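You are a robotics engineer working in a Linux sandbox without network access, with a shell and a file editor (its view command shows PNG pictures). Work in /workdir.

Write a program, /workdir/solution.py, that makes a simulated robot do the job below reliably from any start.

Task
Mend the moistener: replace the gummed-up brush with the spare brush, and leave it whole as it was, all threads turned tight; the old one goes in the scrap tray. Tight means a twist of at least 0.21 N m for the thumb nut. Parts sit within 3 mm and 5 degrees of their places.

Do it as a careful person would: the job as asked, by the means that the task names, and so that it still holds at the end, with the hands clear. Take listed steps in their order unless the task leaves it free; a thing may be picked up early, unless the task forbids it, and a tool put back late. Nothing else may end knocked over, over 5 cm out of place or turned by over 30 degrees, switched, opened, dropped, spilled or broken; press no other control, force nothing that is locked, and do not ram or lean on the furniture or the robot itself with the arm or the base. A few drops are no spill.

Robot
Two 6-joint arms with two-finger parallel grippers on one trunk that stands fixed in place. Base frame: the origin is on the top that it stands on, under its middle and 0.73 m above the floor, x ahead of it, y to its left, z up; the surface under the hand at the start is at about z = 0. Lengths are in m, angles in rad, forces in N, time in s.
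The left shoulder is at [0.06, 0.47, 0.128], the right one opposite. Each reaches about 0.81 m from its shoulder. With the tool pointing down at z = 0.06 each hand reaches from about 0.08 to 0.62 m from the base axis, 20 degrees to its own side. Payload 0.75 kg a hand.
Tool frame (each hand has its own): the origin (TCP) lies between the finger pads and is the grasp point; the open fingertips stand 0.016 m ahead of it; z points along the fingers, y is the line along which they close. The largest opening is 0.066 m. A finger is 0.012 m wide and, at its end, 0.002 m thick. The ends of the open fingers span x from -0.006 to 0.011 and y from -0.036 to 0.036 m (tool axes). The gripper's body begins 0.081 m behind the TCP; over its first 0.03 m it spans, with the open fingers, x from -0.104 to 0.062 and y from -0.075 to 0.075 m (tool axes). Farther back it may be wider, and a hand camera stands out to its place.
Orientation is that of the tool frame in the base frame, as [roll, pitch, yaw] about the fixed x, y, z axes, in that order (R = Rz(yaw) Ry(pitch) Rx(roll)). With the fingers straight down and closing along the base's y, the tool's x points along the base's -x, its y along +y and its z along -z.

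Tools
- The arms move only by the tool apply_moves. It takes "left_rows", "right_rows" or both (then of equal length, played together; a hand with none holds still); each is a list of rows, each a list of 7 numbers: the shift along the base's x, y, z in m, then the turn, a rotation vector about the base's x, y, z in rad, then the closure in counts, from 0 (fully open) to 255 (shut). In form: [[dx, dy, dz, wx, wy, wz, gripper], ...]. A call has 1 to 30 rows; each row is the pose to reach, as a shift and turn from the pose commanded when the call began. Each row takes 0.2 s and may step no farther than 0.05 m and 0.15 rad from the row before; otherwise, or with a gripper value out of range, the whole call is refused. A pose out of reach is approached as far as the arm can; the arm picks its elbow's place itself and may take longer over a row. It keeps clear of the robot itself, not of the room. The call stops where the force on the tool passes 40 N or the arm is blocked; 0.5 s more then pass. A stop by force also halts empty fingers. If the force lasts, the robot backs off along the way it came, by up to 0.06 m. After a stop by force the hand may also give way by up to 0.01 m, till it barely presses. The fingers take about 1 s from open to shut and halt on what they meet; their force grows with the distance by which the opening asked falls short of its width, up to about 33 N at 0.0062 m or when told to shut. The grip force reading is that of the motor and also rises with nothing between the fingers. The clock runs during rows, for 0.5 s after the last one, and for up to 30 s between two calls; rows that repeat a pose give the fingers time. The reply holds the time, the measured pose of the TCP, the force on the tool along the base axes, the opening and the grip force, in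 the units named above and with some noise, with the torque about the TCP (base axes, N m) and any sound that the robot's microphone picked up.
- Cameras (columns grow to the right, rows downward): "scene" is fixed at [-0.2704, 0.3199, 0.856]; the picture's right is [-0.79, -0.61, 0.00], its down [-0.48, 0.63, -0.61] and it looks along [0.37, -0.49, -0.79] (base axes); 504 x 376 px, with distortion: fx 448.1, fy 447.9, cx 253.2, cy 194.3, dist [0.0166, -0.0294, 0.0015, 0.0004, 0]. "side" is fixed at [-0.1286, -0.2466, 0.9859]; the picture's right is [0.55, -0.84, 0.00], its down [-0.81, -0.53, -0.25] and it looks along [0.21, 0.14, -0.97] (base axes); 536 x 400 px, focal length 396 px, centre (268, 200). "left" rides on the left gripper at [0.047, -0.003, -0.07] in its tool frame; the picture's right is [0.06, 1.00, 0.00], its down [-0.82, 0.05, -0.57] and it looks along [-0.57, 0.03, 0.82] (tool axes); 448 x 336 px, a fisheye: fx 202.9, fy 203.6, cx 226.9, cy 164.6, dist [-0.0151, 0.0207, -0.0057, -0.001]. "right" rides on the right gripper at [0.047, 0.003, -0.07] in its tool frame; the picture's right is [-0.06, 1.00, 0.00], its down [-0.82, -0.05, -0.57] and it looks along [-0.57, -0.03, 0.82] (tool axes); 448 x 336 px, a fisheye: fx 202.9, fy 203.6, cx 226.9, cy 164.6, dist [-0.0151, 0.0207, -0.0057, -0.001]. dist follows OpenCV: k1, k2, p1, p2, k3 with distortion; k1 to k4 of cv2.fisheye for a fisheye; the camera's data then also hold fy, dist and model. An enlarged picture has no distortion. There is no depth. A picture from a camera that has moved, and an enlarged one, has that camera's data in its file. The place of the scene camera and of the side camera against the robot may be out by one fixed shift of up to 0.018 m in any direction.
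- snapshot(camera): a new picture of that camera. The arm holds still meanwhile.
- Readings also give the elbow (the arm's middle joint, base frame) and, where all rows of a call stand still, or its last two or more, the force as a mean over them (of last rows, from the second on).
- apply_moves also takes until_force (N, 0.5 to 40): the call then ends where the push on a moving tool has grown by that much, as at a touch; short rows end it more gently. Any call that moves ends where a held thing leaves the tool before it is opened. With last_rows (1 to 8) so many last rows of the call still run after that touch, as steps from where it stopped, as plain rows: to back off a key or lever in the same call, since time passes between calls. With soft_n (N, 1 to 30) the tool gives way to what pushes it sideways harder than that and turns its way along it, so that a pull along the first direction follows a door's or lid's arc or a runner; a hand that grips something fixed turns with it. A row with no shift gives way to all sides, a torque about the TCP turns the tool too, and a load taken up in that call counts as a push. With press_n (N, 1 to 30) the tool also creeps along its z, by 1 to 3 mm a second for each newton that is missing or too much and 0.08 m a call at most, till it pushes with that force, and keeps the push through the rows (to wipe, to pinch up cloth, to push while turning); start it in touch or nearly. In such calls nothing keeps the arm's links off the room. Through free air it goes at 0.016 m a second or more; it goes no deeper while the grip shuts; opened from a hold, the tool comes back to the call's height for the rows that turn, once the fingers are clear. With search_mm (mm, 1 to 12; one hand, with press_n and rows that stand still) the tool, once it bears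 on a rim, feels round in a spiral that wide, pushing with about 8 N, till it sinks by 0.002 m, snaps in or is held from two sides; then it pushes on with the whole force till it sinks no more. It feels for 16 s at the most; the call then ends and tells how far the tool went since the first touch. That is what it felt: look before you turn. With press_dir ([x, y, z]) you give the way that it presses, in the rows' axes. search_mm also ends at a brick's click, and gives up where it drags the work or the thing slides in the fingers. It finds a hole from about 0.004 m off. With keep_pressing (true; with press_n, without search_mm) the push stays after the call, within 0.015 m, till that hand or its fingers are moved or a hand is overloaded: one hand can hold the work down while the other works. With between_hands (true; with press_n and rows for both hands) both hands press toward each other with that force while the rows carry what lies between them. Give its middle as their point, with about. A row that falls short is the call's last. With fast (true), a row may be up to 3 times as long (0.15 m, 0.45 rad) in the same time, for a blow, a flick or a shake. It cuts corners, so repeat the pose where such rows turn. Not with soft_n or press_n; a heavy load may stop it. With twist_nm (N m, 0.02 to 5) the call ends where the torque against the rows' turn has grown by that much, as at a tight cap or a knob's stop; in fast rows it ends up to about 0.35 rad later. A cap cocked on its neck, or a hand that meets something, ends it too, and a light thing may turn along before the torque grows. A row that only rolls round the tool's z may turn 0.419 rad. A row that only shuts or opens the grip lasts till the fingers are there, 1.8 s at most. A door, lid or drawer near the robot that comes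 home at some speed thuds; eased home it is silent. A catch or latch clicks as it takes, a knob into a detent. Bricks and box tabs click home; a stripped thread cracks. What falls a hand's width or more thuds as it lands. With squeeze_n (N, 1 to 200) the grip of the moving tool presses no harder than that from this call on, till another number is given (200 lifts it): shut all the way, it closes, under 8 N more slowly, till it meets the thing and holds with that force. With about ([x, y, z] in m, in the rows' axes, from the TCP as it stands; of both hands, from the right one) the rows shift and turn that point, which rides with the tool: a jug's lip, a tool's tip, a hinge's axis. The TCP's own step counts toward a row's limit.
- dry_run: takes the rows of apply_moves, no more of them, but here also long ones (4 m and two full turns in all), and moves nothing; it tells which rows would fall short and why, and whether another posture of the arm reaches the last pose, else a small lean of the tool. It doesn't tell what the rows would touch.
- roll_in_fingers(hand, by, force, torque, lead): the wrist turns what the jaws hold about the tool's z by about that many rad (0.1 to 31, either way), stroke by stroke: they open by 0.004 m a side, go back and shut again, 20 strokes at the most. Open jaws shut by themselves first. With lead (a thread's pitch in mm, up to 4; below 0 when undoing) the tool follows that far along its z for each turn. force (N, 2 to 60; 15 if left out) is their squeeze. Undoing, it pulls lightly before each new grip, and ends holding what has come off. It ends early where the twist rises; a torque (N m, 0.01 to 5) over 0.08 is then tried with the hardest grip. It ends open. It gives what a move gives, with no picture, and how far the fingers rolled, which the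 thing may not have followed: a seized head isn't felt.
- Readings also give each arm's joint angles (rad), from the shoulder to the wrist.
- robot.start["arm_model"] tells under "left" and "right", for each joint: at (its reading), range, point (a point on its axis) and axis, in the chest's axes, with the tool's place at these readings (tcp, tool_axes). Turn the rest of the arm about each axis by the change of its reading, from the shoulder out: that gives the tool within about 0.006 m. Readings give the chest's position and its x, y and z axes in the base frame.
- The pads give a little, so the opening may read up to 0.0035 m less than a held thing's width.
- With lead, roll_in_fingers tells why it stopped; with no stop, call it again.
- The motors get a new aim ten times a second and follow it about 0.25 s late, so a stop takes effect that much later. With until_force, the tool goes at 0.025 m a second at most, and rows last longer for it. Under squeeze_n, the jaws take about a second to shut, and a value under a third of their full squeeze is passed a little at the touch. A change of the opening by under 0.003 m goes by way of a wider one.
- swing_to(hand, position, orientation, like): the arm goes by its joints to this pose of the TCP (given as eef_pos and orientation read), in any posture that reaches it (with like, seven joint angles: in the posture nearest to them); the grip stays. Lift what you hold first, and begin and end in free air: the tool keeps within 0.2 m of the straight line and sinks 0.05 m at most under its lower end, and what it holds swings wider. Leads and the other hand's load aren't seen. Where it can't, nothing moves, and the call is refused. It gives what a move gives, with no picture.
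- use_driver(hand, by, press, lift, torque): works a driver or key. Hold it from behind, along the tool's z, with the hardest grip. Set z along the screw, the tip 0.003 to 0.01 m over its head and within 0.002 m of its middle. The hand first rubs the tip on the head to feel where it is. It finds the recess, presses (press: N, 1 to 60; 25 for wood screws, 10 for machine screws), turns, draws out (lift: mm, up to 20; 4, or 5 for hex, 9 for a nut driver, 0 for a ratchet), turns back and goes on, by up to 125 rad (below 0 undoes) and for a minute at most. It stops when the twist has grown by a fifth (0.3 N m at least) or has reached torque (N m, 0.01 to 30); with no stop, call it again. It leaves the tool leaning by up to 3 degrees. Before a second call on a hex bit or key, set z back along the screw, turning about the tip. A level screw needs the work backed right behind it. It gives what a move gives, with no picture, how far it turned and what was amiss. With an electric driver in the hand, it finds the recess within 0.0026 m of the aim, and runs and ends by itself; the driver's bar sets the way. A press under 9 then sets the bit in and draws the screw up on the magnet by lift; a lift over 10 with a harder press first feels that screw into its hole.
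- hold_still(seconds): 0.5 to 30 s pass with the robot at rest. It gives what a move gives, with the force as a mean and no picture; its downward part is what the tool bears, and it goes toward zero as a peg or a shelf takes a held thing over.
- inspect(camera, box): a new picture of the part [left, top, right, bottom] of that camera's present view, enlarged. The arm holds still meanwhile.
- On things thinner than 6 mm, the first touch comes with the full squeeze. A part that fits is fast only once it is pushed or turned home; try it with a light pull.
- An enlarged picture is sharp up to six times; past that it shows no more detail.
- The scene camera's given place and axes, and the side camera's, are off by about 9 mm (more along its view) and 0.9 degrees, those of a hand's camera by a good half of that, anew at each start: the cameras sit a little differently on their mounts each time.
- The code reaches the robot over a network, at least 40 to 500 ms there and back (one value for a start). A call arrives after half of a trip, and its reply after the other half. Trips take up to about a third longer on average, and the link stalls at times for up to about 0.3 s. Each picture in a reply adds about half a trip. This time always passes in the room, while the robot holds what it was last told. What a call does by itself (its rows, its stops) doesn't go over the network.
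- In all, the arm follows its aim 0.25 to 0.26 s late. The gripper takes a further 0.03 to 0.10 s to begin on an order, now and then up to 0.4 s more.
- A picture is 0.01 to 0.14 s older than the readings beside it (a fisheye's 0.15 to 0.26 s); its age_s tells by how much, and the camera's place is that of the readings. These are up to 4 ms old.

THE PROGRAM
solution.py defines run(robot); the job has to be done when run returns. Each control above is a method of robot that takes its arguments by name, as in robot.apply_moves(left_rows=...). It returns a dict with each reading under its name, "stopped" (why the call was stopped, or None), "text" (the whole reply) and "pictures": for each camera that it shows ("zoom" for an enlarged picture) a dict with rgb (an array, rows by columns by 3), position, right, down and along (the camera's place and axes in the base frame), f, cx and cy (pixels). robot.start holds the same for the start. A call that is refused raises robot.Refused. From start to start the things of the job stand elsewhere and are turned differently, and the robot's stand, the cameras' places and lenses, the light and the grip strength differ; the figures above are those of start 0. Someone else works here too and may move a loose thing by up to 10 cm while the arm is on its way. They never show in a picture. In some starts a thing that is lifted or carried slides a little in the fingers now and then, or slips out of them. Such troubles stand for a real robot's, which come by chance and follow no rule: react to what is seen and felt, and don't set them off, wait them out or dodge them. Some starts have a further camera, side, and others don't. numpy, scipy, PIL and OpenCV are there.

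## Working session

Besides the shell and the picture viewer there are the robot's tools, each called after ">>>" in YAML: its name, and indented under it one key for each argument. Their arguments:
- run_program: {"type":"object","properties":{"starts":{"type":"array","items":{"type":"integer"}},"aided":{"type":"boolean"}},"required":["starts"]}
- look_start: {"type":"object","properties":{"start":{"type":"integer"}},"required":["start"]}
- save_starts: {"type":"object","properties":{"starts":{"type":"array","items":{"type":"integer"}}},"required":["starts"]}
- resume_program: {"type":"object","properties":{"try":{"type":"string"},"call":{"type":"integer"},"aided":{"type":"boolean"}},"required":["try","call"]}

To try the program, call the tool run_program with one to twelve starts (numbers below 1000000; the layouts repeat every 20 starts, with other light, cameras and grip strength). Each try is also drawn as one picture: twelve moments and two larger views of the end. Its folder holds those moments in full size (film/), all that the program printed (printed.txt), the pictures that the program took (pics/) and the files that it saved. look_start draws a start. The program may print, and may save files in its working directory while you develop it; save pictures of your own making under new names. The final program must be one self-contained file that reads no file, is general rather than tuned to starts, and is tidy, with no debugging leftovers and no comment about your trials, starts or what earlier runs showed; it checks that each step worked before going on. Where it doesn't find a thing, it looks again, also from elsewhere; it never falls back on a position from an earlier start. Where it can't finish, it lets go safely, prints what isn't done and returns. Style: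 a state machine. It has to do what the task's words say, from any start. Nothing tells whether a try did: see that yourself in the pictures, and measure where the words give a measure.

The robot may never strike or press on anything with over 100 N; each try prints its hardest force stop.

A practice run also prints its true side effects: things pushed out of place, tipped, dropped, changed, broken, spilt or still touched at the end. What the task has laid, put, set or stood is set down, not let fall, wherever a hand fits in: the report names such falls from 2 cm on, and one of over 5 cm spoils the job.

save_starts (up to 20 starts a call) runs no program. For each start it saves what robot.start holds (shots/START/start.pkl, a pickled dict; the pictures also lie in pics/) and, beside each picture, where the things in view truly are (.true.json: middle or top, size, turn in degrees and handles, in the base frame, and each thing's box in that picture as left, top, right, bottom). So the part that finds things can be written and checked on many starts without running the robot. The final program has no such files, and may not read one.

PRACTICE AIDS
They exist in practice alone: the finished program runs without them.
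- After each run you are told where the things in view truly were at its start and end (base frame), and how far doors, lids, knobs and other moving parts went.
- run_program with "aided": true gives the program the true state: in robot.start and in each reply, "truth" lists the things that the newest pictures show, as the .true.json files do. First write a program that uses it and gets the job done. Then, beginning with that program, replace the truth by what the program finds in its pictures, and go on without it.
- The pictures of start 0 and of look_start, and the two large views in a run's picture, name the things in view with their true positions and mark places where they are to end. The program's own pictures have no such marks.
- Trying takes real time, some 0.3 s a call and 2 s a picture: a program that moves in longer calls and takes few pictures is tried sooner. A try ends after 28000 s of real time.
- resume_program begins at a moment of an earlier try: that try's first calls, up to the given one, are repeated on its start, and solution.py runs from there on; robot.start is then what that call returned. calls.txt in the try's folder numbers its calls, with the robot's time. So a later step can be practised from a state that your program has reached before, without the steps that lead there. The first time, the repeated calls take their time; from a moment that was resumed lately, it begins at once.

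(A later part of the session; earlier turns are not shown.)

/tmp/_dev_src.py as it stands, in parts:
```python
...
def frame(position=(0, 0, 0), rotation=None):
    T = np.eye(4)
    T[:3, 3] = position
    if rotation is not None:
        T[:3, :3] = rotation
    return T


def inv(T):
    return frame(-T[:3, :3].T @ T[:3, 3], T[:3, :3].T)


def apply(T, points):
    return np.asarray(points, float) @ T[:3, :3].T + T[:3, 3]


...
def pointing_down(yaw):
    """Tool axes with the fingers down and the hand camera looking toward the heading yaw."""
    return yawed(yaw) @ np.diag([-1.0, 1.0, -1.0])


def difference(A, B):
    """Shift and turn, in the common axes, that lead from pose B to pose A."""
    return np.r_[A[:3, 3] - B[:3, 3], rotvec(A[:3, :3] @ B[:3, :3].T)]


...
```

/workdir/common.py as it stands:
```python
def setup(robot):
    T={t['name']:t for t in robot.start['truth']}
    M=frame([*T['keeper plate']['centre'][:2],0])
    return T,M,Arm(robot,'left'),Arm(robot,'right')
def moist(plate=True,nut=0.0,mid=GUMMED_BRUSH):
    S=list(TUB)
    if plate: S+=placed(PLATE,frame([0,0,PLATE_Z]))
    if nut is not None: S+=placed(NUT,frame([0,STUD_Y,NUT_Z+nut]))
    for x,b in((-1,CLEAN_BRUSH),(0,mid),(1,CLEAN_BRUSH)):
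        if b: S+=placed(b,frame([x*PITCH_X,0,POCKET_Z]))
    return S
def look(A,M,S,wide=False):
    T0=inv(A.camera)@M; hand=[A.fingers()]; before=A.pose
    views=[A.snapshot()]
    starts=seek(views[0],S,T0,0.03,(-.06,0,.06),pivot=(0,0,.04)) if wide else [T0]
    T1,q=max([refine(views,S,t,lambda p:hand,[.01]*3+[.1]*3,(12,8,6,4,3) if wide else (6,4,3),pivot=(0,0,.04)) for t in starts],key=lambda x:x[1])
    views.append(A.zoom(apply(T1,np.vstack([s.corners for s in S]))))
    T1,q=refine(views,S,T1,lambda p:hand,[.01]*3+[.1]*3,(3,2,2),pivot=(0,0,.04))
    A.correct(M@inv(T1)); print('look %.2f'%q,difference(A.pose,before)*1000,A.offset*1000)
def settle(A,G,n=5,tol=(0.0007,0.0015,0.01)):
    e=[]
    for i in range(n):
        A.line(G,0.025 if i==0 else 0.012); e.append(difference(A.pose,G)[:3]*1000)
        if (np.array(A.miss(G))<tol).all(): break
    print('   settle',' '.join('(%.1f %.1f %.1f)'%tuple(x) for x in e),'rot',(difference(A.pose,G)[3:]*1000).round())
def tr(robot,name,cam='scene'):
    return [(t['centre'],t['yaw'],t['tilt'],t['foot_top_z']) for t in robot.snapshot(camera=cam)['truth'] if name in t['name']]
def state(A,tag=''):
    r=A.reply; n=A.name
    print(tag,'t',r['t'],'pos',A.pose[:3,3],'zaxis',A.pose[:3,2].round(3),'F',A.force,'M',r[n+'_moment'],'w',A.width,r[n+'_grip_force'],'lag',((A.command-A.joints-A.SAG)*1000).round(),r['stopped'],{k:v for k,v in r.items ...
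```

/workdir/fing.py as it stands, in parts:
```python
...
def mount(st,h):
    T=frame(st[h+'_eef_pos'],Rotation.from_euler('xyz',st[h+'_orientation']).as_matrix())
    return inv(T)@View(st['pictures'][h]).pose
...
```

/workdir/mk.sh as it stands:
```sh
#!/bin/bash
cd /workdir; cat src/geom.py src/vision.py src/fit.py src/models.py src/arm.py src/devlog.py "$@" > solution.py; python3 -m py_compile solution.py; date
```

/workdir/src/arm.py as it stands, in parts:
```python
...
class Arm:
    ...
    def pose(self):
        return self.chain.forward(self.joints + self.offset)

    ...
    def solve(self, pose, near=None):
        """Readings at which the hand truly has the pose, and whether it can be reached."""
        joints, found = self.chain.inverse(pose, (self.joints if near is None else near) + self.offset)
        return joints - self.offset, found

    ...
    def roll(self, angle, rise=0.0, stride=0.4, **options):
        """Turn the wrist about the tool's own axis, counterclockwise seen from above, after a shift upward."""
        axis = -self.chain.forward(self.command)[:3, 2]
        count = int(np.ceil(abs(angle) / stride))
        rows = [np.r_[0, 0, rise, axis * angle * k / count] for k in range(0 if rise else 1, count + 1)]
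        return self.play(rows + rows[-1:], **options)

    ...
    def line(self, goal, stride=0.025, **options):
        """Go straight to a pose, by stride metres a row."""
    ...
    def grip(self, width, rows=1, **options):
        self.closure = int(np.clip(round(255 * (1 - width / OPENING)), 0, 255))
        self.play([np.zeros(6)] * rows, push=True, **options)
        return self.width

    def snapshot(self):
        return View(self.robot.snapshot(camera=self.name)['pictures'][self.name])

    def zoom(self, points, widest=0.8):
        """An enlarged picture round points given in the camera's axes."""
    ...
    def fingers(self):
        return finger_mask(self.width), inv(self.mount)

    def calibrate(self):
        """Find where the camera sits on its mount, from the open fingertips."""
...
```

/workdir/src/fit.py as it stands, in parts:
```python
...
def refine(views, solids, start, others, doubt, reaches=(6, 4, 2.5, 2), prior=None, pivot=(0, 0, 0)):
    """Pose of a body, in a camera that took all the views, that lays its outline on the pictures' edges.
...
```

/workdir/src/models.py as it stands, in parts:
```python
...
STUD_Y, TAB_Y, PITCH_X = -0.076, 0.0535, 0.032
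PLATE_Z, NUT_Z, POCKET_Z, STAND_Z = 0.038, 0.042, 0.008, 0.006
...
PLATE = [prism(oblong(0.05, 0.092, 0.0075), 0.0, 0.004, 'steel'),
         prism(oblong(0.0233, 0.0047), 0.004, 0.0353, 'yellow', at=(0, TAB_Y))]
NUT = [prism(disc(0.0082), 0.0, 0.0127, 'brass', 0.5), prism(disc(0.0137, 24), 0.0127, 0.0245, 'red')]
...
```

>>> run_program:
  starts: [2]
  aided: true

```text
start 2: the program ran to its end; ended at 190 s after 136 calls; force stops 0; side effects: none; picture: runs/009_start2/film.png
truly, at the start (base frame, m): clean brush middle [0.208, 0.05, 0.044], turned -90.0 degrees; spare brush middle [0.358, -0.159, 0.042], turned -76.0 degrees; clean brush middle [0.272, 0.05, 0.044], turned -90.0 degrees; keeper plate middle [0.24, 0.05, 0.056], turned -90.0 degrees; thumb nut middle [0.24, -0.026, 0.055], turned -90.0 degrees; gummed-up brush middle [0.24, 0.05, 0.044], turned -90.0 degrees; wet scrap top [0.23, 0.29, 0.004], turned -90.0 degrees; brush stand middle [0.358, -0.159, 0.01], turned -76.0 degrees; scrap tray middle [0.23, 0.29, 0.02], turned -90.0 degrees; leaflet middle [0.589, -0.022, 0.133], turned -80.0 degrees
truly, at the end (base frame, m): clean brush middle [0.208, 0.05, 0.044], turned -90.0 degrees; spare brush middle [0.358, -0.159, 0.042], turned -76.0 degrees; clean brush middle [0.272, 0.05, 0.044], turned -90.0 degrees; keeper plate middle [0.24, 0.05, 0.056], turned -90.0 degrees; thumb nut middle [0.24, -0.026, 0.062], turned 99.0 degrees; gummed-up brush middle [0.24, 0.05, 0.044], turned -90.0 degrees; wet scrap top [0.23, 0.29, 0.004], turned -90.0 degrees; brush stand middle [0.358, -0.159, 0.01], turned -76.0 degrees; scrap tray middle [0.23, 0.29, 0.02], turned -90.0 degrees; leaflet middle [0.589, -0.022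, 0.133], turned -80.0 degrees
27] zaxis [ 0.001  0.    -1.   ] F [ 6.09 13.04 -0.5 ] M [-0.17, 0.18, 0.03] w 0.0266 32.4 lag [  1. -23.   5.   1.  -1.  -1.] None {}
rolled t 139.7 pos [ 0.2383 -0.0255  0.0833] zaxis [ 0.     0.006 -1.   ] F [ 3.8  8.6 -0.6] M [0.02, 0.01, -0.05] w 0.0266 32.8 lag [ -2. -19.  -0.  -2.   6.  -8.] None {}
9 [([0.24, -0.026, 0.063], 98.0, 1, [0.05, 0.076])]
9 open [([0.24, -0.026, 0.062], 99.0, 0, [0.05, 0.075])]
   settle (-0.4 0.1 2.0) (-0.0 -0.6 -2.3) (0.3 0.3 -0.3) rot [-1.  3. -4.]
grip t 148.4 pos [ 0.2405 -0.0251  0.083 ] zaxis [-0.002 -0.001 -1.   ] F [-0.02  1.35 -1.34] M [0.25, -0.06, -0.05] w 0.0267 32.3 lag [ -1. -21.  -2.  -3.  -2.  -2.] None {}
rolled t 151.6 pos [ 0.2389 -0.0243  0.0839] zaxis [-0.002  0.    -1.   ] F [ 2.   6.3 -0.1] M [-0.06, 0.0, -0.01] w 0.0267 32.8 lag [ -5. -19.  -1.  -3.  -2. -11.] None {}
10 [([0.24, -0.026, 0.064], 9.0, 1, [0.051, 0.077])]
10 open [([0.24, -0.026, 0.062], 9.0, 0, [0.05, 0.075])]
   settle (1.1 1.2 1.6) (0.6 0.7 1.1) rot [ 3. -1. -7.]
grip t 159.8 pos [ 0.2402 -0.0263  0.0831] zaxis [-0.001 -0.    -1.   ] F [ 5.76 11.23  0.26] M [-0.02, 0.06, 0.02] w 0.0265 33.1 lag [  2. -20.   7.  -1.  -1.   1.] None {}
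rolled t 163.0 pos [ 0.2381 -0.0255  0.0833] zaxis [-0.001  0.006 -1.   ] F [ 5.6 13.5 -0.7] M [0.04, -0.11, 0.04] w 0.0265 32.6 lag [ -2. -15.   0.  -3.   7.  -4.] None {}
11 [([0.24, -0.026, 0.063], -81.0, 1, [0.05, 0.075])]
11 open [([0.24, -0.026, 0.062], -81.0, 0, [0.05, 0.075])]
   settle (-0.4 -0.0 -2.3) (0.6 -0.3 -1.6) (0.7 0.2 -1.4) rot [-0.  1. -3.]
grip t 171.7 pos [ 0.2406 -0.0258  0.081 ] zaxis [ 0.001  0.    -1.   ] F [ 4.02  9.14 -0.17] M [0.0, 0.14, 0.02] w 0.0265 32.7 lag [  1. -22.   1.  -0.   1.  -1.] None {}
rolled t 174.9 pos [ 0.2383 -0.0247  0.0818] zaxis [ 0.002  0.002 -1.   ] F [3.7 8.  0.3] M [0.02, 0.15, -0.08] w 0.0265 32.6 lag [ -5. -21.   1.  -0.   1. -13.] None {}
12 [([0.24, -0.026, 0.063], -170.0, 1, [0.05, 0.076])]
12 open [([0.24, -0.026, 0.062], -170.0, 0, [0.05, 0.075])]
   settle (0.4 0.3 0.5) rot [ 4.  0. -2.]
grip t 182.1 pos [ 0.2403 -0.0264  0.082 ] zaxis [-0.001  0.002 -1.   ] F [ 5.24 11.59 -0.27] M [0.08, -0.05, -0.01] w 0.0266 32.2 lag [ -0. -20.   4.  -2.   3.  -1.] None {}
rolled t 185.4 pos [ 0.2383 -0.0253  0.0827] zaxis [-0.002  0.004 -1.   ] F [ 2.3  8.2 -0.1] M [0.15, 0.05, -0.03] w 0.0266 32.6 lag [ -5. -19.   5.  -3.   3. -11.] None {}
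13 [([0.24, -0.026, 0.063], 99.0, 1, [0.05, 0.076])]
13 open [([0.24, -0.026, 0.062], 99.0, 0, [0.05, 0.075])]
```

```bash
cd /workdir && cut -c1-200 runs/009_start2/printed.txt | head -64; cat runs/009_start2/calls.txt | tail -60 | tr '\n' ';'
```

```text
look 0.80 [   1.7023    7.9581   -4.3151  -30.8706 -102.5565   20.7615] [  46.5341   26.1117  -23.6911 -106.8001   -8.0539   29.0315]
[ 1.1871  0.4376  1.1582 -0.0044  1.5524 -0.3774]
check [ 1.1388  0.4375  1.3657  0.1068  1.3448 -0.0001]
   settle (-0.6 -0.8 -3.1) (-0.3 -1.1 -3.1) (0.2 0.6 0.3) rot [2. 5. 3.]
look 0.77 [ 0.2024  0.1454  1.1928 -4.4889 -9.1306 -2.1741] [  50.483    26.5081  -28.3974 -117.1616   -3.0181   37.2269]
3.5115614399500243 [ 1.1367  0.4312  1.3408  0.1116  1.3744 -2.3619]
   settle (-0.3 -0.7 -0.1) (-0.3 -0.7 0.1) (-0.1 -0.4 0.8) rot [ 0. -1. -2.]
look 0.81 [-0.8206  0.2857 -0.127  -1.8449 -0.2142  0.8156] [  52.6677   27.604   -29.7495 -118.0687   -1.1295   38.7775]
1.1553669497576795 [ 1.1352  0.4266  1.3509  0.116   1.3691 -0.0058]
   settle (1.1 2.5 2.2) (0.9 1.0 2.0) (-0.7 -1.5 -1.4) rot [-8. -2. -1.]
look 0.69 [ 0.0703  0.8798  0.4083 -1.5521 -3.2998 -4.458 ] [  54.7212   30.4543  -35.7764 -121.7375    2.3044   46.0278]
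-1.2008275404346653 [1.135  0.428  1.3555 0.1131 1.3676 2.3502]
   settle (-1.0 -0.7 -2.9) (0.4 -1.2 -4.6) (0.1 -0.8 0.6) rot [3. 3. 1.]
grip t 35.0 pos [ 0.2403 -0.0265  0.075 ] zaxis [-0.003  0.007 -1.   ] F [ 3.52  7.15 -1.4 ] M [-0.38, 0.13, 0.06] w 0.0271 32.2 lag [  3. -21.  -4.  -2.  -1.   0.] None {}
rolled t 38.3 pos [ 0.2374 -0.0249  0.0763] zaxis [-0.003  0.009 -1.   ] F [0.5 3.4 0.1] M [0.2, 0.17, -0.12] w 0.0271 31.9 lag [ -3. -20.  -2.  -3.  -3. -11.] None {}
0 [([0.24, -0.026, 0.056], -179.0, 0, [0.043, 0.068])]
0 open [([0.24, -0.026, 0.056], -179.0, 0, [0.043, 0.068])]
   settle (-0.6 0.9 1.5) (-0.0 0.3 0.3) rot [ 4. -3. -1.]
grip t 46.4 pos [ 0.2403 -0.0264  0.0745] zaxis [ 0.002 -0.002 -1.   ] F [ -5.43 -10.47  -0.06] M [0.3, -0.39, 0.01] w 0.0266 32.0 lag [-1. 16. -8. -2.  4.  1.] None {}
rolled t 49.6 pos [ 0.237  -0.0247  0.0751] zaxis [-0.008 -0.006 -1.   ] F [-1.9  1.1 12.8] M [-0.16, 0.02, -0.04] w 0.0266 32.5 lag [ -6.  10.   4.  -9. -10.  -5.] None {}
1 [([0.24, -0.026, 0.057], 92.0, 0, [0.044, 0.069])]
1 open [([0.24, -0.026, 0.057], 92.0, 0, [0.044, 0.069])]
   settle (0.6 0.5 -1.8) (0.0 0.0 -0.0) rot [-1.  2. -5.]
grip t 57.5 pos [ 0.2403 -0.0259  0.0763] zaxis [ 0.001  0.001 -1.   ] F [ 6.71 12.62 -0.64] M [-0.5, 0.23, 0.01] w 0.0266 32.7 lag [  2. -25.   8.   1.  -3.  -4.] None {}
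rolled t 60.7 pos [ 0.2376 -0.0248  0.0772] zaxis [-0.002  0.009 -1.   ] F [ 4.8 10.4  0.6] M [0.06, 0.3, -0.09] w 0.0266 32.7 lag [ -1. -21.   3.  -5.   3. -15.] None {}
2 [([0.24, -0.026, 0.058], 3.0, 0, [0.045, 0.07])]
2 open [([0.24, -0.026, 0.058], 3.0, 0, [0.045, 0.07])]
   settle (-0.6 0.9 2.5) (0.5 -0.3 -2.2) (1.3 -0.5 -1.0) (-0.2 -0.6 0.0) rot [-7.  1. -1.]
grip t 70.5 pos [ 0.2402 -0.0257  0.0773] zaxis [-0.002 -0.002 -1.   ] F [ 5.8  10.22 -0.33] M [-0.27, 0.47, 0.05] w 0.0267 32.7 lag [  5. -23.   3.  -3.  -1.   1.] None {}
rolled t 73.7 pos [ 0.2382 -0.0245  0.0783] zaxis [-0.     0.004 -1.   ] F [ 4.   9.9 -0.2] M [0.14, 0.18, -0.08] w 0.0267 32.5 lag [ -0. -19.  -0.  -3.   5. -10.] None {}
3 [([0.24, -0.026, 0.059], -86.0, 0, [0.046, 0.071])]
3 open [([0.24, -0.026, 0.059], -86.0, 0, [0.046, 0.071])]
   settle (-0.7 0.1 1.1) rot [ 0.  1. -3.]
grip t 80.9 pos [ 0.2401 -0.0258  0.0792] zaxis [ 0.     0.003 -1.   ] F [-0.33  0.07  1.59] M [-0.17, 0.0, 0.01] w 0.0269 32.8 lag [-1.  6.  0.  1.  2. -3.] None {}
rolled t 84.2 pos [ 0.2379 -0.0247  0.0796] zaxis [-0.006  0.004 -1.   ] F [0.6 6.4 9.8] M [-0.22, -0.01, -0.01] w 0.0269 32.1 lag [-3.  5.  3. -6. -1. -7.] None {}
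4 [([0.24, -0.026, 0.059], -176.0, 0, [0.047, 0.072])]
4 open [([0.24, -0.026, 0.059], -176.0, 0, [0.047, 0.072])]
   settle (-0.0 0.9 -0.0) (0.2 0.6 -0.1) rot [ 3. -0. -5.]
grip t 92.1 pos [ 0.2402 -0.0259  0.0787] zaxis [-0.001 -0.    -1.   ] F [-3.54 -6.99  1.22] M [0.36, -0.1, -0.07] w 0.0268 31.7 lag [ 1. 14. -2. -7.  4.  4.] None {}
rolled t 95.4 pos [ 0.2377 -0.0242  0.0793] zaxis [-0.    -0.002 -1.   ] F [-3.1 -2.6  7.3] M [0.23, -0.02, -0.14] w 0.0268 32.4 lag [ -6.  11.   4.  -5.  -2. -13.] None {}
5 [([0.24, -0.026, 0.06], 96.0, 0, [0.048, 0.073])]
5 open [([0.24, -0.026, 0.06], 96.0, 0, [0.048, 0.073])]
   settle (-0.1 -0.1 -0.9) rot [-4.  2. -6.]
grip t 102.6 pos [ 0.2403 -0.0261  0.0799] zaxis [-0.006  0.004 -1.   ] F [ 5.3  11.43 -0.19] M [-0.44, 0.37, 0.02] w 0.0267 32.4 lag [  2. -22.   1.  -5.   5.  -1.] None {}
rolled t 105.8 pos [ 0.2381 -0.0249  0.0813] zaxis [-0.005  0.007 -1.   ] F [ 2.   5.1 -0.6] M [0.27, 0.03, -0.05] w 0.0266 32.5 lag [ -4. -20.   2.  -5.   4.  -8.] None {}
6 [([0.24, -0.026, 0.061], 8.0, 0, [0.049, 0.074])]
6 open [([0.24, -0.026, 0.061], 8.0, 0, [0.049, 0.074])]
   settle (-0.7 -0.3 0.9) rot [ 3.  2. -1.]
grip t 112.9 pos [ 0.2402 -0.0261  0.0815] zaxis [-0.    -0.001 -1.   ] F [ -5.6  -11.91   0.1 ] M [0.33, -0.37, -0.09] w 0.0264 32.6 lag [-0. 11. -3. -1. -1.  2.] None {}
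rolled t 116.2 pos [ 0.2376 -0.0246  0.0824] zaxis [-0.003  0.    -1.   ] F [-2.  -1.5  6.7] M [-0.04, 0.15, -0.04] w 0.0264 32.3 lag [ -6.  11.  -0.  -4.  -3. -12.] None {}
7 [([0.24, -0.026, 0.062], -81.0, 0, [0.05, 0.075])]
7 open [([0.24, -0.026, 0.062], -81.0, 0, [0.05, 0.075])]
   settle (0.1 -0.6 -0.9) rot [-4.  2. -7.]
grip t 123.5 pos [ 0.2409 -0.0268  0.0817] zaxis [-0.002 -0.003 -1.   ] F [ 1.8   4.76 -1.63] M [-0.2, 0.02, 0.01] w 0.0265 32.4 lag [  0. -24.   2.  -3.  -2.  -0.] None {}
rolled t 126.8 pos [ 0.2374 -0.0251  0.0831] zaxis [-0.006  0.003 -1.   ] F [ 1.9  9.6 -1.6] M [0.0, 0.15, -0.07] w 0.0265 32.2 lag [ -5. -21.   2. -10.  -1. -12.] None {}
8 [([0.24, -0.026, 0.064], -172.0, 1, [0.051, 0.077])]
8 open [([0.24, -0.026, 0.062], -172.0, 0, [0.05, 0.075])]
   settle (1.0 -0.3 1.1) (0.9 0.8 0.9) (0.2 1.3 0.8) (-0.1 0.4 -0.1) rot [1. 1. 3.]
grip t 136.4 pos [ 0.2401 -0.0263  0.0827] zaxis [ 0.001  0.    -1.   ] F [ 6.09 13.04 -0.5 ] M [-0.17, 0.18, 0.03] w 0.0266 32.4 lag [  1. -23.   5.   1.  -1.  -1.] None {}
rolled t 139.7 pos [ 0.2383 -0.0255  0.0833] zaxis [ 0.     0.006 -1.   ] F [ 3.8  8.6 -0.6] M [0.02, 0.01, -0.05] w 0.0266 32.8 lag [ -2. -19.  -0.  -2.   6.  -8.] None {}
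9 [([0.24, -0.026, 0.063], 98.0, 1, [0.05, 0.076])]
9 open [([0.24, -0.026, 0.062], 99.0, 0, [0.05, 0.075])]
   settle (-0.4 0.1 2.0) (-0.0 -0.6 -2.3) (0.3 0.3 -0.3) rot [-1.  3. -4.]
grip t 148.4 pos [ 0.2405 -0.0251  0.083 ] zaxis [-0.002 -0.001 -1.   ] F [-0.02  1.35 -1.34] M [0.25, -0.06, -0.05] w 0.0267 32.3 lag [ -1. -21.  -2.  -3.  -2.  -2.] None {}
77 107.1 s apply_moves;78 107.2 s snapshot;79 110.5 s apply_moves;80 111.4 s apply_moves;81 112.9 s apply_moves;82 116.2 s apply_moves;83 116.3 s snapshot;84 117.4 s apply_moves;85 117.5 s snapshot;86 120.8 s apply_moves;87 121.6 s apply_moves;88 123.5 s apply_moves;89 126.8 s apply_moves;90 126.9 s snapshot;91 128.0 s apply_moves;92 128.1 s snapshot;93 131.4 s apply_moves;94 132.3 s apply_moves;95 133.1 s apply_moves;96 133.9 s apply_moves;97 134.8 s apply_moves;98 136.4 s apply_moves;99 139.7 s apply_moves;100 139.8 s snapshot;101 140.9 s apply_moves;102 141.0 s snapshot;103 144.3 s apply_moves;104 145.2 s apply_moves;105 146.0 s apply_moves;106 146.8 s apply_moves;107 148.4 s apply_moves;108 151.6 s apply_moves;109 151.7 s snapshot;110 152.8 s apply_moves;111 152.9 s snapshot;112 156.2 s apply_moves;113 157.2 s apply_moves;114 158.0 s apply_moves;115 159.8 s apply_moves;116 163.0 s apply_moves;117 163.2 s snapshot;118 164.2 s apply_moves;119 164.4 s snapshot;120 167.7 s apply_moves;121 168.5 s apply_moves;122 169.3 s apply_moves;123 170.2 s apply_moves;124 171.7 s apply_moves;125 174.9 s apply_moves;126 175.1 s snapshot;127 176.2 s apply_moves;128 176.3 s snapshot;129 179.6 s apply_moves;130 180.4 s apply_moves;131 182.1 s apply_moves;132 185.4 s apply_moves;133 185.5 s snapshot;134 186.6 s apply_moves;135 186.7 s snapshot;136 190.0 s apply_moves;
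```

```bash
cd /workdir && cat > src/devlog.py <<'E'

import pickle, time, os
np.set_printoptions(precision=4, suppress=True, linewidth=220)
class Logged:
    def __init__(s, robot):
        s._r = robot; s.start = robot.start; s.Refused = robot.Refused; s.n = 0
        s._f = open('log.pkl', 'wb'); s.note('start', {}, robot.start)
    def note(s, name, k, r):
        r = dict(r)
        if s.n and r.get('pictures'):
            r['pictures'] = {c: {a: b for a, b in p.items() if a != 'rgb'} for c, p in r['pictures'].items()}
        pickle.dump((name, k, r), s._f); s._f.flush()
    def __getattr__(s, name):
        def call(**k):
            r = getattr(s._r, name)(**k); s.n += 1; s.note(name, k, r); return r
        return call
def freeze(x, memo):
    if isinstance(x, Logged): return ('@robot',)
    if type(x).__name__ in globals() and hasattr(x, '__dict__') and isinstance(globals()[type(x).__name__], type) and type(x).__module__ == Logged.__module__:
        if id(x) in memo: return ('@ref', id(x))
        memo.add(id(x))
        return ('@obj', type(x).__name__, id(x), {k: freeze(v, memo) for k, v in x.__dict__.items() if k not in ('log',)})
    if isinstance(x, dict): return {k: freeze(v, memo) for k, v in x.items() if k != 'pictures'}
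    if isinstance(x, list): return [freeze(v, memo) for v in x]
    if isinstance(x, tuple): return ('@tuple', [freeze(v, memo) for v in x])
    return x
def thaw(x, robot, memo):
    if isinstance(x, tuple):
        if x[0] == '@robot': return robot
        if x[0] == '@ref': return memo[x[1]]
        if x[0] == '@tuple': return tuple(thaw(v, robot, memo) for v in x[1])
        o = memo[x[2]] = object.__new__(globals()[x[1]])
        o.__dict__.update({k: thaw(v, robot, memo) for k, v in x[3].items()}); return o
    if isinstance(x, dict): return {k: thaw(v, robot, memo) for k, v in x.items()}
    if isinstance(x, list): return [thaw(v, robot, memo) for v in x]
    return x
def checkpoint(robot, name, things):
    pickle.dump((robot.n, name, freeze(things, set())), open('cp_%03d_%s.pkl' % (robot.n, name), 'wb'))
    print('== checkpoint', robot.n, name)
def restore(robot):
    n, name, things = pickle.load(open('/workdir/resume.pkl', 'rb'))
    robot.n = n
    return name, thaw(things, robot, {})
E
cat > exp7.py <<'E'
def zoomat(A,M,p,r):
    A.zoom(apply(inv(A.camera)@M,np.array(p)+r*np.array([[1,1,0],[-1,1,0],[1,-1,0],[-1,-1,0],[0,0,1],[0,0,-1]])))
def held(A,S,guess,others,pivot):
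    T0=inv(A.mount)@guess; hand=[A.fingers()]+[(s,inv(A.camera)@p) for s,p in others]
    views=[A.snapshot(),A.zoom(apply(T0,np.vstack([s.corners for s in S])))]
    T1,q=refine(views[:1],S,T0,lambda p:hand,[.004]*3+[.1]*3,(10,6,4),pivot=pivot)
    T1,q=refine(views,S,T1,lambda p:hand,[.004]*3+[.1]*3,(6,3,2),T0,pivot=pivot)
    H=A.mount@T1; print('held %.2f'%q,difference(A.pose@H,A.pose@guess)*1000,'base',apply(A.pose@H,pivot),(A.pose@H)[:3,2]); return H
def run(robot):
    robot=Logged(robot); T,M,L,R=setup(robot)
    L.line(frame([0.25,0.42,0.25],pointing_down(0)))
    at=lambda z,yaw=np.pi/2: M@frame([0,STUD_Y,z],pointing_down(yaw))
    R.line(at(0.17)); R.calibrate(); look(R,M,moist(),True)
    q=R.solve(at(0.1))[0]; mid=np.pi/2+q[5]
    S=np.radians(300); y0=mid-S/2
    settle(R,at(0.11,y0),3); look(R,M,moist())
    R.grip(0.04)
    for k in range(8):
        if k: R.grip(0.04); R.roll(-S)
        settle(R,at(0.074+k*0.00104,y0),4,(0.001,0.0015,0.015))
        R.grip(0.020); R.roll(S,push=True); state(R,'rolled')
    print(tr(robot,'nut','right'))
    R.line(frame([0,0,0.007])@R.pose); state(R,'lift'); print(tr(robot,'nut','right'))
    H=inv(R.pose)@M@frame([0,STUD_Y,0.057])
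    R.line(frame([0,0,0.04])@R.pose); state(R,'lift'); print(tr(robot,'nut','right'))
    for y in (mid+1.2,mid,mid-1.2):
        R.line(at(0.125,y)); look(R,M,moist(nut=None)); zoomat(R,M,[0,STUD_Y,0.05],0.015)
        H=held(R,NUT,H,[(moist(nut=None),M)],(0,0,0.018)); print(tr(robot,'nut','right'))
    spot=frame([0.2,-0.3,0])
    R.line(spot@frame([0,0,0.12],pointing_down(mid-1.2)))
    R.line(spot@frame([0,0,0.045],pointing_down(mid-1.2))); state(R,'above'); print(tr(robot,'nut','right'))
    R.line(spot@frame([0,0,0.015],pointing_down(mid-1.2)),0.004,until_force=6); state(R,'down'); print(tr(robot,'nut','right'))
    R.grip(0.045); R.line(frame([0,0,0.1])@R.pose); print(tr(robot,'nut','right'))
    R.line(frame([0.22,-0.35,0.25],pointing_down(0)))
    checkpoint(robot,'nutoff',(T,M,L,R))
    tab=lambda z: M@frame([0,TAB_Y,z],pointing_down(0))
    L.line(tab(0.18)); L.calibrate(); look(L,M,moist(nut=None),True)
    settle(L,tab(0.12),3); look(L,M,moist(nut=None)); L.grip(0.02)
    settle(L,tab(0.10),3); look(L,M,moist(nut=None))
    settle(L,tab(0.066),4); state(L,'at tab')
    checkpoint(robot,'attab',(T,M,L,R))
    L.grip(0.0); state(L,'grip'); print(tr(robot,'plate','left'))
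    H=inv(L.pose)@M@frame([0,0,PLATE_Z])
    for z in (0.074,0.085,0.10,0.125):
        L.line(tab(z),0.006); state(L,'up'); print(tr(robot,'plate','left'))
        H=held(L,PLATE,H,[(moist(False,None),M)],(0,TAB_Y,0.02))
    spot=frame([0.33,0.48,0])
    L.line(tab(0.14))
    L.line(spot@frame([0,TAB_Y,0.14],pointing_down(0)))
    L.line(spot@frame([0,TAB_Y,0.05],pointing_down(0))); state(L,'above'); print(tr(robot,'plate','left'))
    L.line(spot@frame([0,TAB_Y,0.015],pointing_down(0)),0.004,until_force=6); state(L,'down'); print(tr(robot,'plate','left'))
    L.grip(0.03); L.line(frame([0,0,0.1])@L.pose); print(tr(robot,'plate','left'))
    checkpoint(robot,'plateoff',(T,M,L,R))
    L.line(spot@frame([0,TAB_Y,0.2],pointing_down(0)))
    for p,y in (([0,0.03,0.14],-np.pi/2),([-0.02,0,0.14],0),([0,0.0,0.12],-2.4)):
        L.line(M@frame(p,pointing_down(y))); look(L,M,moist(False,None))
        zoomat(L,M,[0,STUD_Y,0.04],0.02); zoomat(L,M,[0,-STUD_Y,0.04],0.02)
E
./mk.sh common.py exp7.py
```

```text
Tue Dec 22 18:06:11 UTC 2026
```

>>> run_program:
  starts: [2]
  aided: true

```text
start 2: the program ran to its end; ended at 188 s after 156 calls; force stops 0; side effects: none; picture: runs/010_start2/film.png
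truly, at the start (base frame, m): clean brush middle [0.208, 0.05, 0.044], turned -90.0 degrees; spare brush middle [0.358, -0.159, 0.042], turned -76.0 degrees; clean brush middle [0.272, 0.05, 0.044], turned -90.0 degrees; keeper plate middle [0.24, 0.05, 0.056], turned -90.0 degrees; thumb nut middle [0.24, -0.026, 0.055], turned -90.0 degrees; gummed-up brush middle [0.24, 0.05, 0.044], turned -90.0 degrees; wet scrap top [0.23, 0.29, 0.004], turned -90.0 degrees; brush stand middle [0.358, -0.159, 0.01], turned -76.0 degrees; scrap tray middle [0.23, 0.29, 0.02], turned -90.0 degrees; leaflet middle [0.589, -0.022, 0.133], turned -80.0 degrees
truly, at the end (base frame, m): clean brush middle [0.208, 0.05, 0.044], turned -90.0 degrees; spare brush middle [0.358, -0.159, 0.042], turned -76.0 degrees; clean brush middle [0.272, 0.05, 0.044], turned -90.0 degrees; keeper plate middle [0.328, 0.488, 0.018], turned -90.0 degrees; thumb nut middle [0.192, -0.305, 0.013], turned -81.0 degrees; gummed-up brush middle [0.24, 0.049, 0.044], turned -90.0 degrees; wet scrap top [0.23, 0.29, 0.004], turned -90.0 degrees; brush stand middle [0.358, -0.159, 0.01], turned -76.0 degrees; scrap tray middle [0.23, 0.29, 0.02], turned -90.0 degrees; leaflet middle [0.589, -0.022, 0.133], turned -80.0 degrees
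  0.98 -2.16] M [0.38, 0.12, -0.01] w 0.0116 33.1 lag [ -1. -25.  -1.   4. -12.  -3.] None {}
[([0.24, 0.049, 0.057], -90.0, 0, [0.038, 0.075])]
up t 151.5 pos [0.2388 0.1031 0.0702] zaxis [-0.003  0.004 -1.   ] F [ -0.4   2.6 -10. ] M [-0.21, -0.15, -0.03] w 0.0116 33.3 lag [ -2. -30.  -6.   3.  -2.  -4.] None {}
[([0.24, 0.049, 0.061], -90.0, 0, [0.043, 0.079])]
held 0.69 [-0.9182 -0.7497  0.4272  9.1141 14.4085  0.055 ] base [0.239  0.1025 0.0636] [ 0.0167 -0.0109  0.9998]
up t 153.5 pos [0.2397 0.1023 0.0854] zaxis [-0.004  0.002 -1.   ] F [-1.1  1.3 -9.2] M [-0.14, -0.19, -0.02] w 0.0116 32.9 lag [ -2. -30.   2.   0.  -9.  -2.] None {}
[([0.24, 0.049, 0.077], -90.0, 0, [0.059, 0.095])]
held 0.68 [  0.2531   0.596   -0.3021  -9.1992 -15.7131   1.4548] base [0.2398 0.1025 0.0779] [0.0014 0.0006 1.    ]
up t 155.4 pos [0.2406 0.1028 0.1024] zaxis [ 0.004 -0.011 -1.   ] F [ 0.5  0.8 -8.1] M [-0.27, -0.09, -0.02] w 0.0116 33.1 lag [ -1. -23.  -8.  -1.   1.  -0.] None {}
[([0.242, 0.05, 0.094], -90.0, 1, [0.075, 0.114])]
held 0.69 [ 0.696   0.0028 -0.2909 -0.6457 11.1076 -2.6582] base [0.2418 0.103  0.0946] [0.0048 0.0142 0.9999]
up t 157.5 pos [0.2405 0.1035 0.1278] zaxis [ 0.004 -0.01  -1.   ] F [-0.1  1.5 -9.1] M [-0.21, -0.13, 0.04] w 0.0116 32.6 lag [  2. -21. -10.  -2.   6.  -1.] None {}
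[([0.242, 0.05, 0.12], -90.0, 1, [0.101, 0.139])]
held 0.64 [ -0.9521  -0.0394   0.1965   0.4109 -11.8551  -2.3686] base [0.2406 0.1036 0.1202] [-0.0071  0.0132  0.9999]
above t 164.7 pos [0.3342 0.5357 0.054 ] zaxis [ 0.01   0.004 -1.   ] F [2.6 0.3 3.5] M [0.1, 0.27, -0.03] w 0.0116 32.9 lag [ 5. 22. 11.  3. -8.  2.] None {}
[([0.332, 0.49, 0.044], -90.0, 1, [0.025, 0.063])]
down t 167.4 pos [0.3305 0.5338 0.027 ] zaxis [-0.     0.001 -1.   ] F [-3.7  0.4 -1.5] M [0.08, -0.56, -0.02] w 0.0116 33.6 lag [  5.  30.  16.   4. -10.  -3.] stopped in row 9 (left hand): the force on the tool changed by as much as was asked; the commanded pose now lies on the row's line, as far along as the tool got {}
[([0.328, 0.488, 0.018], -90.0, 0, [0.0, 0.036])]
[([0.328, 0.488, 0.018], -90.0, 0, [0.0, 0.036])]
== checkpoint 140 plateoff
look 0.83 [-0.5067  0.6752 -0.2273 -3.69   -8.9421  1.2101] [  2.8694 -27.9593  37.7439  34.4289 -62.4877 -29.2192]
look 0.79 [ 2.341   0.0402  1.2299  2.0536 29.3771  1.7238] [-13.7157 -17.2877  17.4764  61.1701 -40.2738 -48.4368]
look 0.84 [ -2.0773  -0.6853  -1.5942  15.2996 -21.7132  -4.5603] [  2.2836 -12.7813  15.9476  34.7456 -37.5009 -31.1275]
```

```bash
cd /workdir && cut -c1-260 runs/010_start2/printed.txt | sed -n 1,60p; ls runs/010_start2/pics/*.png | xargs -n1 basename | tr '\n' ' '; cat mont.py
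```

```text
look 0.80 [   1.6967    7.9644   -4.2955  -30.8983 -102.6381   20.7654] [  46.5844   26.1248  -23.7714 -106.886    -7.9831   29.0729]
   settle (0.2 0.2 0.1) rot [5. 3. 3.]
look 0.81 [ -0.6471   0.711    1.0995  -1.9813 -20.4879  -1.1229] [  56.6443   22.7019  -21.8519 -127.1653  -12.2275   44.418 ]
   settle (-0.1 -0.1 1.7) (-0.3 -0.4 -1.7) (0.4 0.3 -2.2) (-0.2 0.3 -0.7) rot [0. 1. 4.]
rolled t 24.9 pos [ 0.2388 -0.0255  0.0751] zaxis [ 0.001  0.003 -1.   ] F [ 4.6  9.9 -0.7] M [-0.57, 0.26, -0.04] w 0.0262 33.0 lag [ -1. -22.  -3.  -0.  -1.  -8.] None {}
   settle (0.6 -0.4 1.6) (0.3 -1.1 -1.5) (-0.6 -0.4 -1.4) rot [-3.  2. -3.]
rolled t 37.5 pos [ 0.2379 -0.0255  0.0749] zaxis [-0.   -0.01 -1.  ] F [-2.6 -2.6  3.7] M [-0.09, -0.12, -0.08] w 0.0266 32.7 lag [-2. -1.  4. -1. -7. -9.] None {}
   settle (-0.1 0.4 -1.0) rot [-3. -0. -2.]
rolled t 48.2 pos [ 0.2386 -0.0255  0.0766] zaxis [ 0.004  0.005 -1.   ] F [ 5.3 12.8 -0.4] M [-0.46, 0.12, -0.05] w 0.0266 32.2 lag [ -4. -17.  -1.  -3.   4. -11.] None {}
   settle (0.1 0.1 0.5) rot [ 6. -2. -1.]
rolled t 58.9 pos [ 0.2387 -0.025   0.0774] zaxis [-0.002 -0.003 -1.   ] F [-4.4 -6.2  5.3] M [0.05, -0.19, -0.06] w 0.0262 31.7 lag [-3.  9.  3. -1. -7. -5.] None {}
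   settle (0.4 -0.0 -1.5) rot [-6.  3. -3.]
rolled t 69.9 pos [ 0.238  -0.0258  0.0787] zaxis [ 0.    -0.002 -1.   ] F [ 4.6 10.5  0.2] M [-0.31, -0.03, -0.04] w 0.0267 32.5 lag [ -4. -21.   3.  -1.   5.  -6.] None {}
   settle (-0.7 -0.7 -0.2) (0.8 0.2 1.9) (0.0 -0.4 0.2) rot [ 0.  0. -1.]
rolled t 82.6 pos [ 0.2382 -0.0254  0.0798] zaxis [-0.003 -0.002 -1.   ] F [-1.7 -1.9  5.5] M [-0.05, -0.11, -0.03] w 0.0262 32.3 lag [-2. 11.  5. -3. -4. -5.] None {}
   settle (0.5 1.3 -0.2) (0.9 1.3 1.7) (-0.1 -1.5 -0.3) (-0.1 -1.3 -0.5) rot [0. 0. 0.]
rolled t 95.8 pos [ 0.2377 -0.026   0.0808] zaxis [ 0.    -0.007 -1.   ] F [-0.6 -1.1  6.2] M [-0.11, -0.09, -0.05] w 0.0264 31.9 lag [ -3.   3.   1.  -2.  -3. -11.] None {}
   settle (-0.3 0.3 -0.4) rot [-1.  2. -1.]
rolled t 106.7 pos [ 0.2394 -0.025   0.0816] zaxis [ 0.001  0.004 -1.   ] F [ 4.1  9.3 -0.4] M [-0.22, 0.19, -0.05] w 0.0265 32.3 lag [ -2. -19.   1.  -1.   4. -12.] None {}
[([0.24, -0.026, 0.063], 146.0, 1, [0.05, 0.076])]
lift t 107.7 pos [ 0.2395 -0.0249  0.088 ] zaxis [ 0.001  0.004 -1.   ] F [ 0.2 -0.7 -6.3] M [0.19, -0.09, -0.01] w 0.0265 32.9 lag [ -1. -29.  -9.  -1.   4.   3.] None {}
[([0.241, -0.026, 0.07], 146.0, 1, [0.057, 0.082])]
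lift t 108.9 pos [ 0.2407 -0.0243  0.1293] zaxis [ 0.005  0.012 -1.   ] F [ 0.6  1.4 -6.1] M [0.22, -0.11, -0.06] w 0.0267 31.5 lag [  1. -25. -11.  -0.  10.  -0.] None {}
[([0.241, -0.024, 0.111], 138.0, 1, [0.098, 0.124])]
look 0.70 [ -4.0501  -1.2565  -0.7497   1.8419 -25.1094  -4.8383] [  73.1354    5.8103    8.0227 -150.2871  -35.832    69.8739]
held 0.61 [  0.7186   0.8494  -1.2524  -5.6175  15.4003 -52.6237] base [ 0.2351 -0.0285  0.1115] [-0.0052  0.0061  1.    ]
[([0.239, -0.029, 0.107], 58.0, 1, [0.094, 0.12])]
look 0.80 [ 4.1218  1.0655  0.9645  0.6109 40.821   4.0175] [  50.4172   25.9824  -27.5298 -112.3977   -4.8283   37.8802]
held 0.63 [  0.2871  -0.2857   0.1675 -18.2413 -23.0786 -27.3739] base [ 0.243  -0.0247  0.1119] [0.0289 0.0054 0.9996]
[([0.243, -0.025, 0.107], -10.0, 2, [0.094, 0.12])]
look 0.69 [ -0.8001   1.1027   1.6661  -5.9978 -19.2677   1.1448] [  61.2119   26.4862  -33.8535 -132.7336   -0.5126   50.7411]
held 0.61 [ 0.1679  0.0301 -0.0892  1.2218 -7.759   2.7226] base [ 0.2398 -0.0259  0.1119] [-0.0275  0.0173  0.9995]
[([0.24, -0.027, 0.106], -80.0, 1, [0.093, 0.119])]
above t 127.2 pos [ 0.1988 -0.3029  0.0465] zaxis [-0.006  0.001 -1.   ] F [-0.1  1.4  4.4] M [-0.21, 0.16, 0.09] w 0.0264 31.7 lag [ 4. 28.  3. -1. -6.  8.] None {}
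[([0.192, -0.305, 0.024], -80.0, 1, [0.012, 0.037])]
down t 129.1 pos [ 0.2    -0.3019  0.0333] zaxis [-0.004 -0.001 -1.   ] F [ 0.9  2.7 -0.1] M [0.24, -0.32, -0.01] w 0.0266 31.7 lag [  5.  30.  16.  -4. -10.   8.] stopped in row 5 (right hand): the force on the tool changed by as much as was asked; the comman
[([0.192, -0.305, 0.013], -81.0, 0, [0.0, 0.025])]
[([0.192, -0.305, 0.013], -81.0, 0, [0.0, 0.025])]
== checkpoint 94 nutoff
look 0.63 [  1.661   -5.9458   2.5089 -59.9939  58.7869 -25.6397] [-35.6078   2.7518 -10.1118  79.9108 -15.6873 -71.8255]
   settle (-0.1 -1.7 -2.0) (0.6 0.1 -4.4) (-0.6 0.3 -0.9) rot [4. 1. 0.]
look 0.78 [ -8.021   -1.9477   0.8237  12.4759 -49.7447  -9.2447] [  9.0091  -8.9291   4.5167  26.991  -26.8696 -20.3282]
   settle (0.3 -0.2 2.0) (-0.2 0.2 -0.9) rot [-1.  3.  1.]
look 0.67 [  0.5012   1.9205  -1.2862 -18.7424   5.1741  -0.093 ] [ -0.5924 -20.7428  26.421   41.1205 -51.2818 -35.3616]
   settle (-0.2 1.2 0.0) (0.1 1.3 -1.3) (0.0 0.8 -1.1) (0.1 0.7 -0.7) rot [ 4. -1.  1.]
at tab t 149.3 pos [0.2401 0.1042 0.0653] zaxis [ 0.001  0.004 -1.   ] F [-1.1  7.2 -4.8] M [-0.31, -0.17, -0.01] w 0.0194 0.1 lag [  2. -24.  -4.   7. -10.  -2.] None {}
== checkpoint 113 attab
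grip t 150.3 pos [0.2391 0.1031 0.0656] zaxis [-0.001  0.003 -1.   ] F [ 1.03  0.98 -2.16] M [0.38, 0.12, -0.01] w 0.0116 33.1 lag [ -1. -25.  -1.   4. -12.  -3.] None {}
[([0.24, 0.049, 0.057], -90.0, 0, [0.038, 0.075])]
up t 151.5 pos [0.2388 0.1031 0.0702] zaxis [-0.003  0.004 -1.   ] F [ -0.4   2.6 -10. ] M [-0.21, -0.15, -0.03] w 0.0116 33.3 lag [ -2. -30.  -6.   3.  -2.  -4.] None {}
[([0.24, 0.049, 0.061], -90.0, 0, [0.043, 0.079])]
held 0.69 [-0.9182 -0.7497  0.4272  9.1141 14.4085  0.055 ] base [0.239  0.1025 0.0636] [ 0.0167 -0.0109  0.9998]
up t 153.5 pos [0.2397 0.1023 0.0854] zaxis [-0.004  0.002 -1.   ] F [-1.1  1.3 -9.2] M [-0.14, -0.19, -0.02] w 0.0116 32.9 lag [ -2. -30.   2.   0.  -9.  -2.] None {}
[([0.24, 0.049, 0.077], -90.0, 0, [0.059, 0.095])]
held 0.68 [  0.2531   0.596   -0.3021  -9.1992 -15.7131   1.4548] base [0.2398 0.1025 0.0779] [0.0014 0.0006 1.    ]
up t 155.4 pos [0.2406 0.1028 0.1024] zaxis [ 0.004 -0.011 -1.   ] F [ 0.5  0.8 -8.1] M [-0.27, -0.09, -0.02] w 0.0116 33.1 lag [ -1. -23.  -8.  -1.   1.  -0.] None {}
[([0.242, 0.05, 0.094], -90.0, 1, [0.075, 0.114])]
held 0.69 [ 0.696   0.0028 -0.2909 -0.6457 11.1076 -2.6582] base [0.2418 0.103  0.0946] [0.0048 0.0142 0.9999]
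up t 157.5 pos [0.2405 0.1035 0.1278] zaxis [ 0.004 -0.01  -1.   ] F [-0.1  1.5 -9.1] M [-0.21, -0.13, 0.04] w 0.0116 32.6 lag [  2. -21. -10.  -2.   6.  -1.] None {}
[([0.242, 0.05, 0.12], -90.0, 1, [0.101, 0.139])]
000_left.png 000_right.png 000_scene.png 000_side.png 004_right.png 005_zoom.png 006_right.png 007_zoom.png 011_right.png 012_zoom.png 078_right.png 080_right.png 082_right.png 085_right.png 086_zoom.png 087_zoom.png 088_right.png 089_zoom.png 090_right.png 092_right.png 093_zoom.png 094_zoom.png 095_right.png 096_zoom.png 097_right.png 100_right.png 101_zoom.png 102_zoom.png 103_right.png 104_zoom.png 105_right.png 108_right.png 111_right.png 114_right.png 118_left.png 119_zoom.png 120_left.png 121_zoom.png 125_left.png 126_zoom.png 131_left.png 132_zoom.png 138_left.png 140_left.png 141_left.png 142_zoom.png 145_left.png 146_left.png 147_zoom.png 149_left.png 150_left.png 151_zoom.png 153_left.png 154_left.png 155_zoom.png 160_left.png 162_left.png 165_left.png 169_left.png 170_zoom.png 171_zoom.png 172_zoom.png 174_left.png 175_zoom.png 176_zoom.png 177_zoom.png 180_left.png 181_zoom.png 182_zoom.png 183_zoom.png import sys
from PIL import Image, ImageDraw
def mont(files,out,cols=3,scale=1.0):
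    ims=[Image.open(f).convert('RGB') for f in files]
    w=max(i.width for i in ims); h=max(i.height for i in ims)
    w=int(w*scale);h=int(h*scale)
    rows=(len(ims)+cols-1)//cols
    W=Image.new('RGB',(w*cols,h*rows))
    for k,(i,f) in enumerate(zip(ims,files)):
        i=i.resize((int(i.width*scale),int(i.height*scale)),Image.LANCZOS)
        ImageDraw.Draw(i).text((3,3),'/'.join(f.split('/')[-3:]).replace('/pics','')[-40:],fill=(255,255,0))
        W.paste(i,((k%cols)*w,(k//cols)*h))
    W.save(out)
if __name__=='__main__':
    mont(sys.argv[4:],sys.argv[1],int(sys.argv[2]),float(sys.argv[3]))
```

View /workdir/runs/010_start2/film.png

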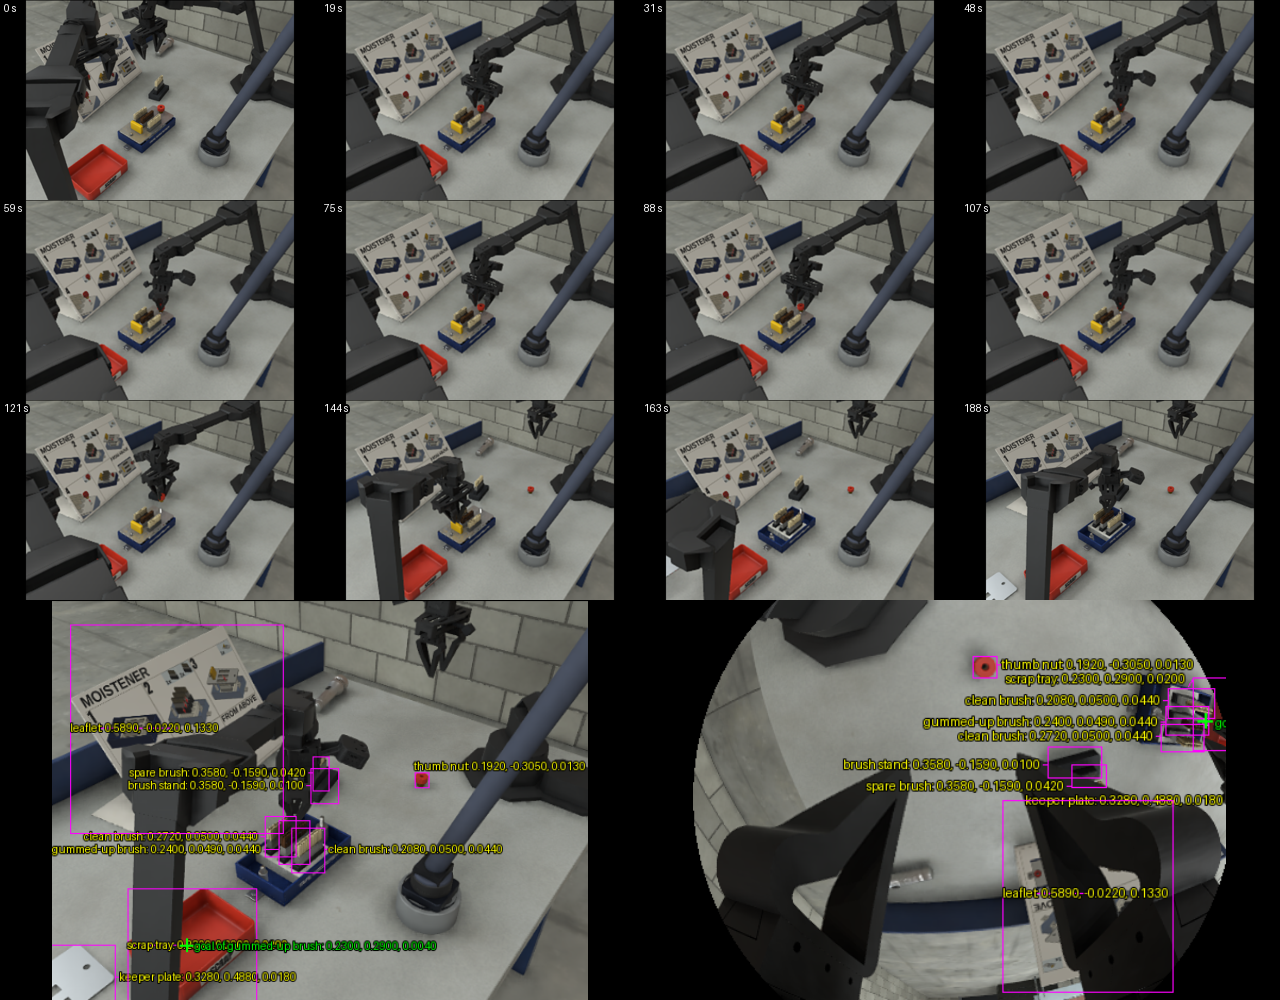

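```bash
cd /workdir && P=runs/010_start2/pics; python3 mont.py pics/m.png 3 1 $P/092_right.png $P/094_zoom.png $P/096_zoom.png $P/169_left.png $P/170_zoom.png $P/171_zoom.png $P/175_zoom.png $P/176_zoom.png $P/177_zoom.png
```

```text
(no output)
```

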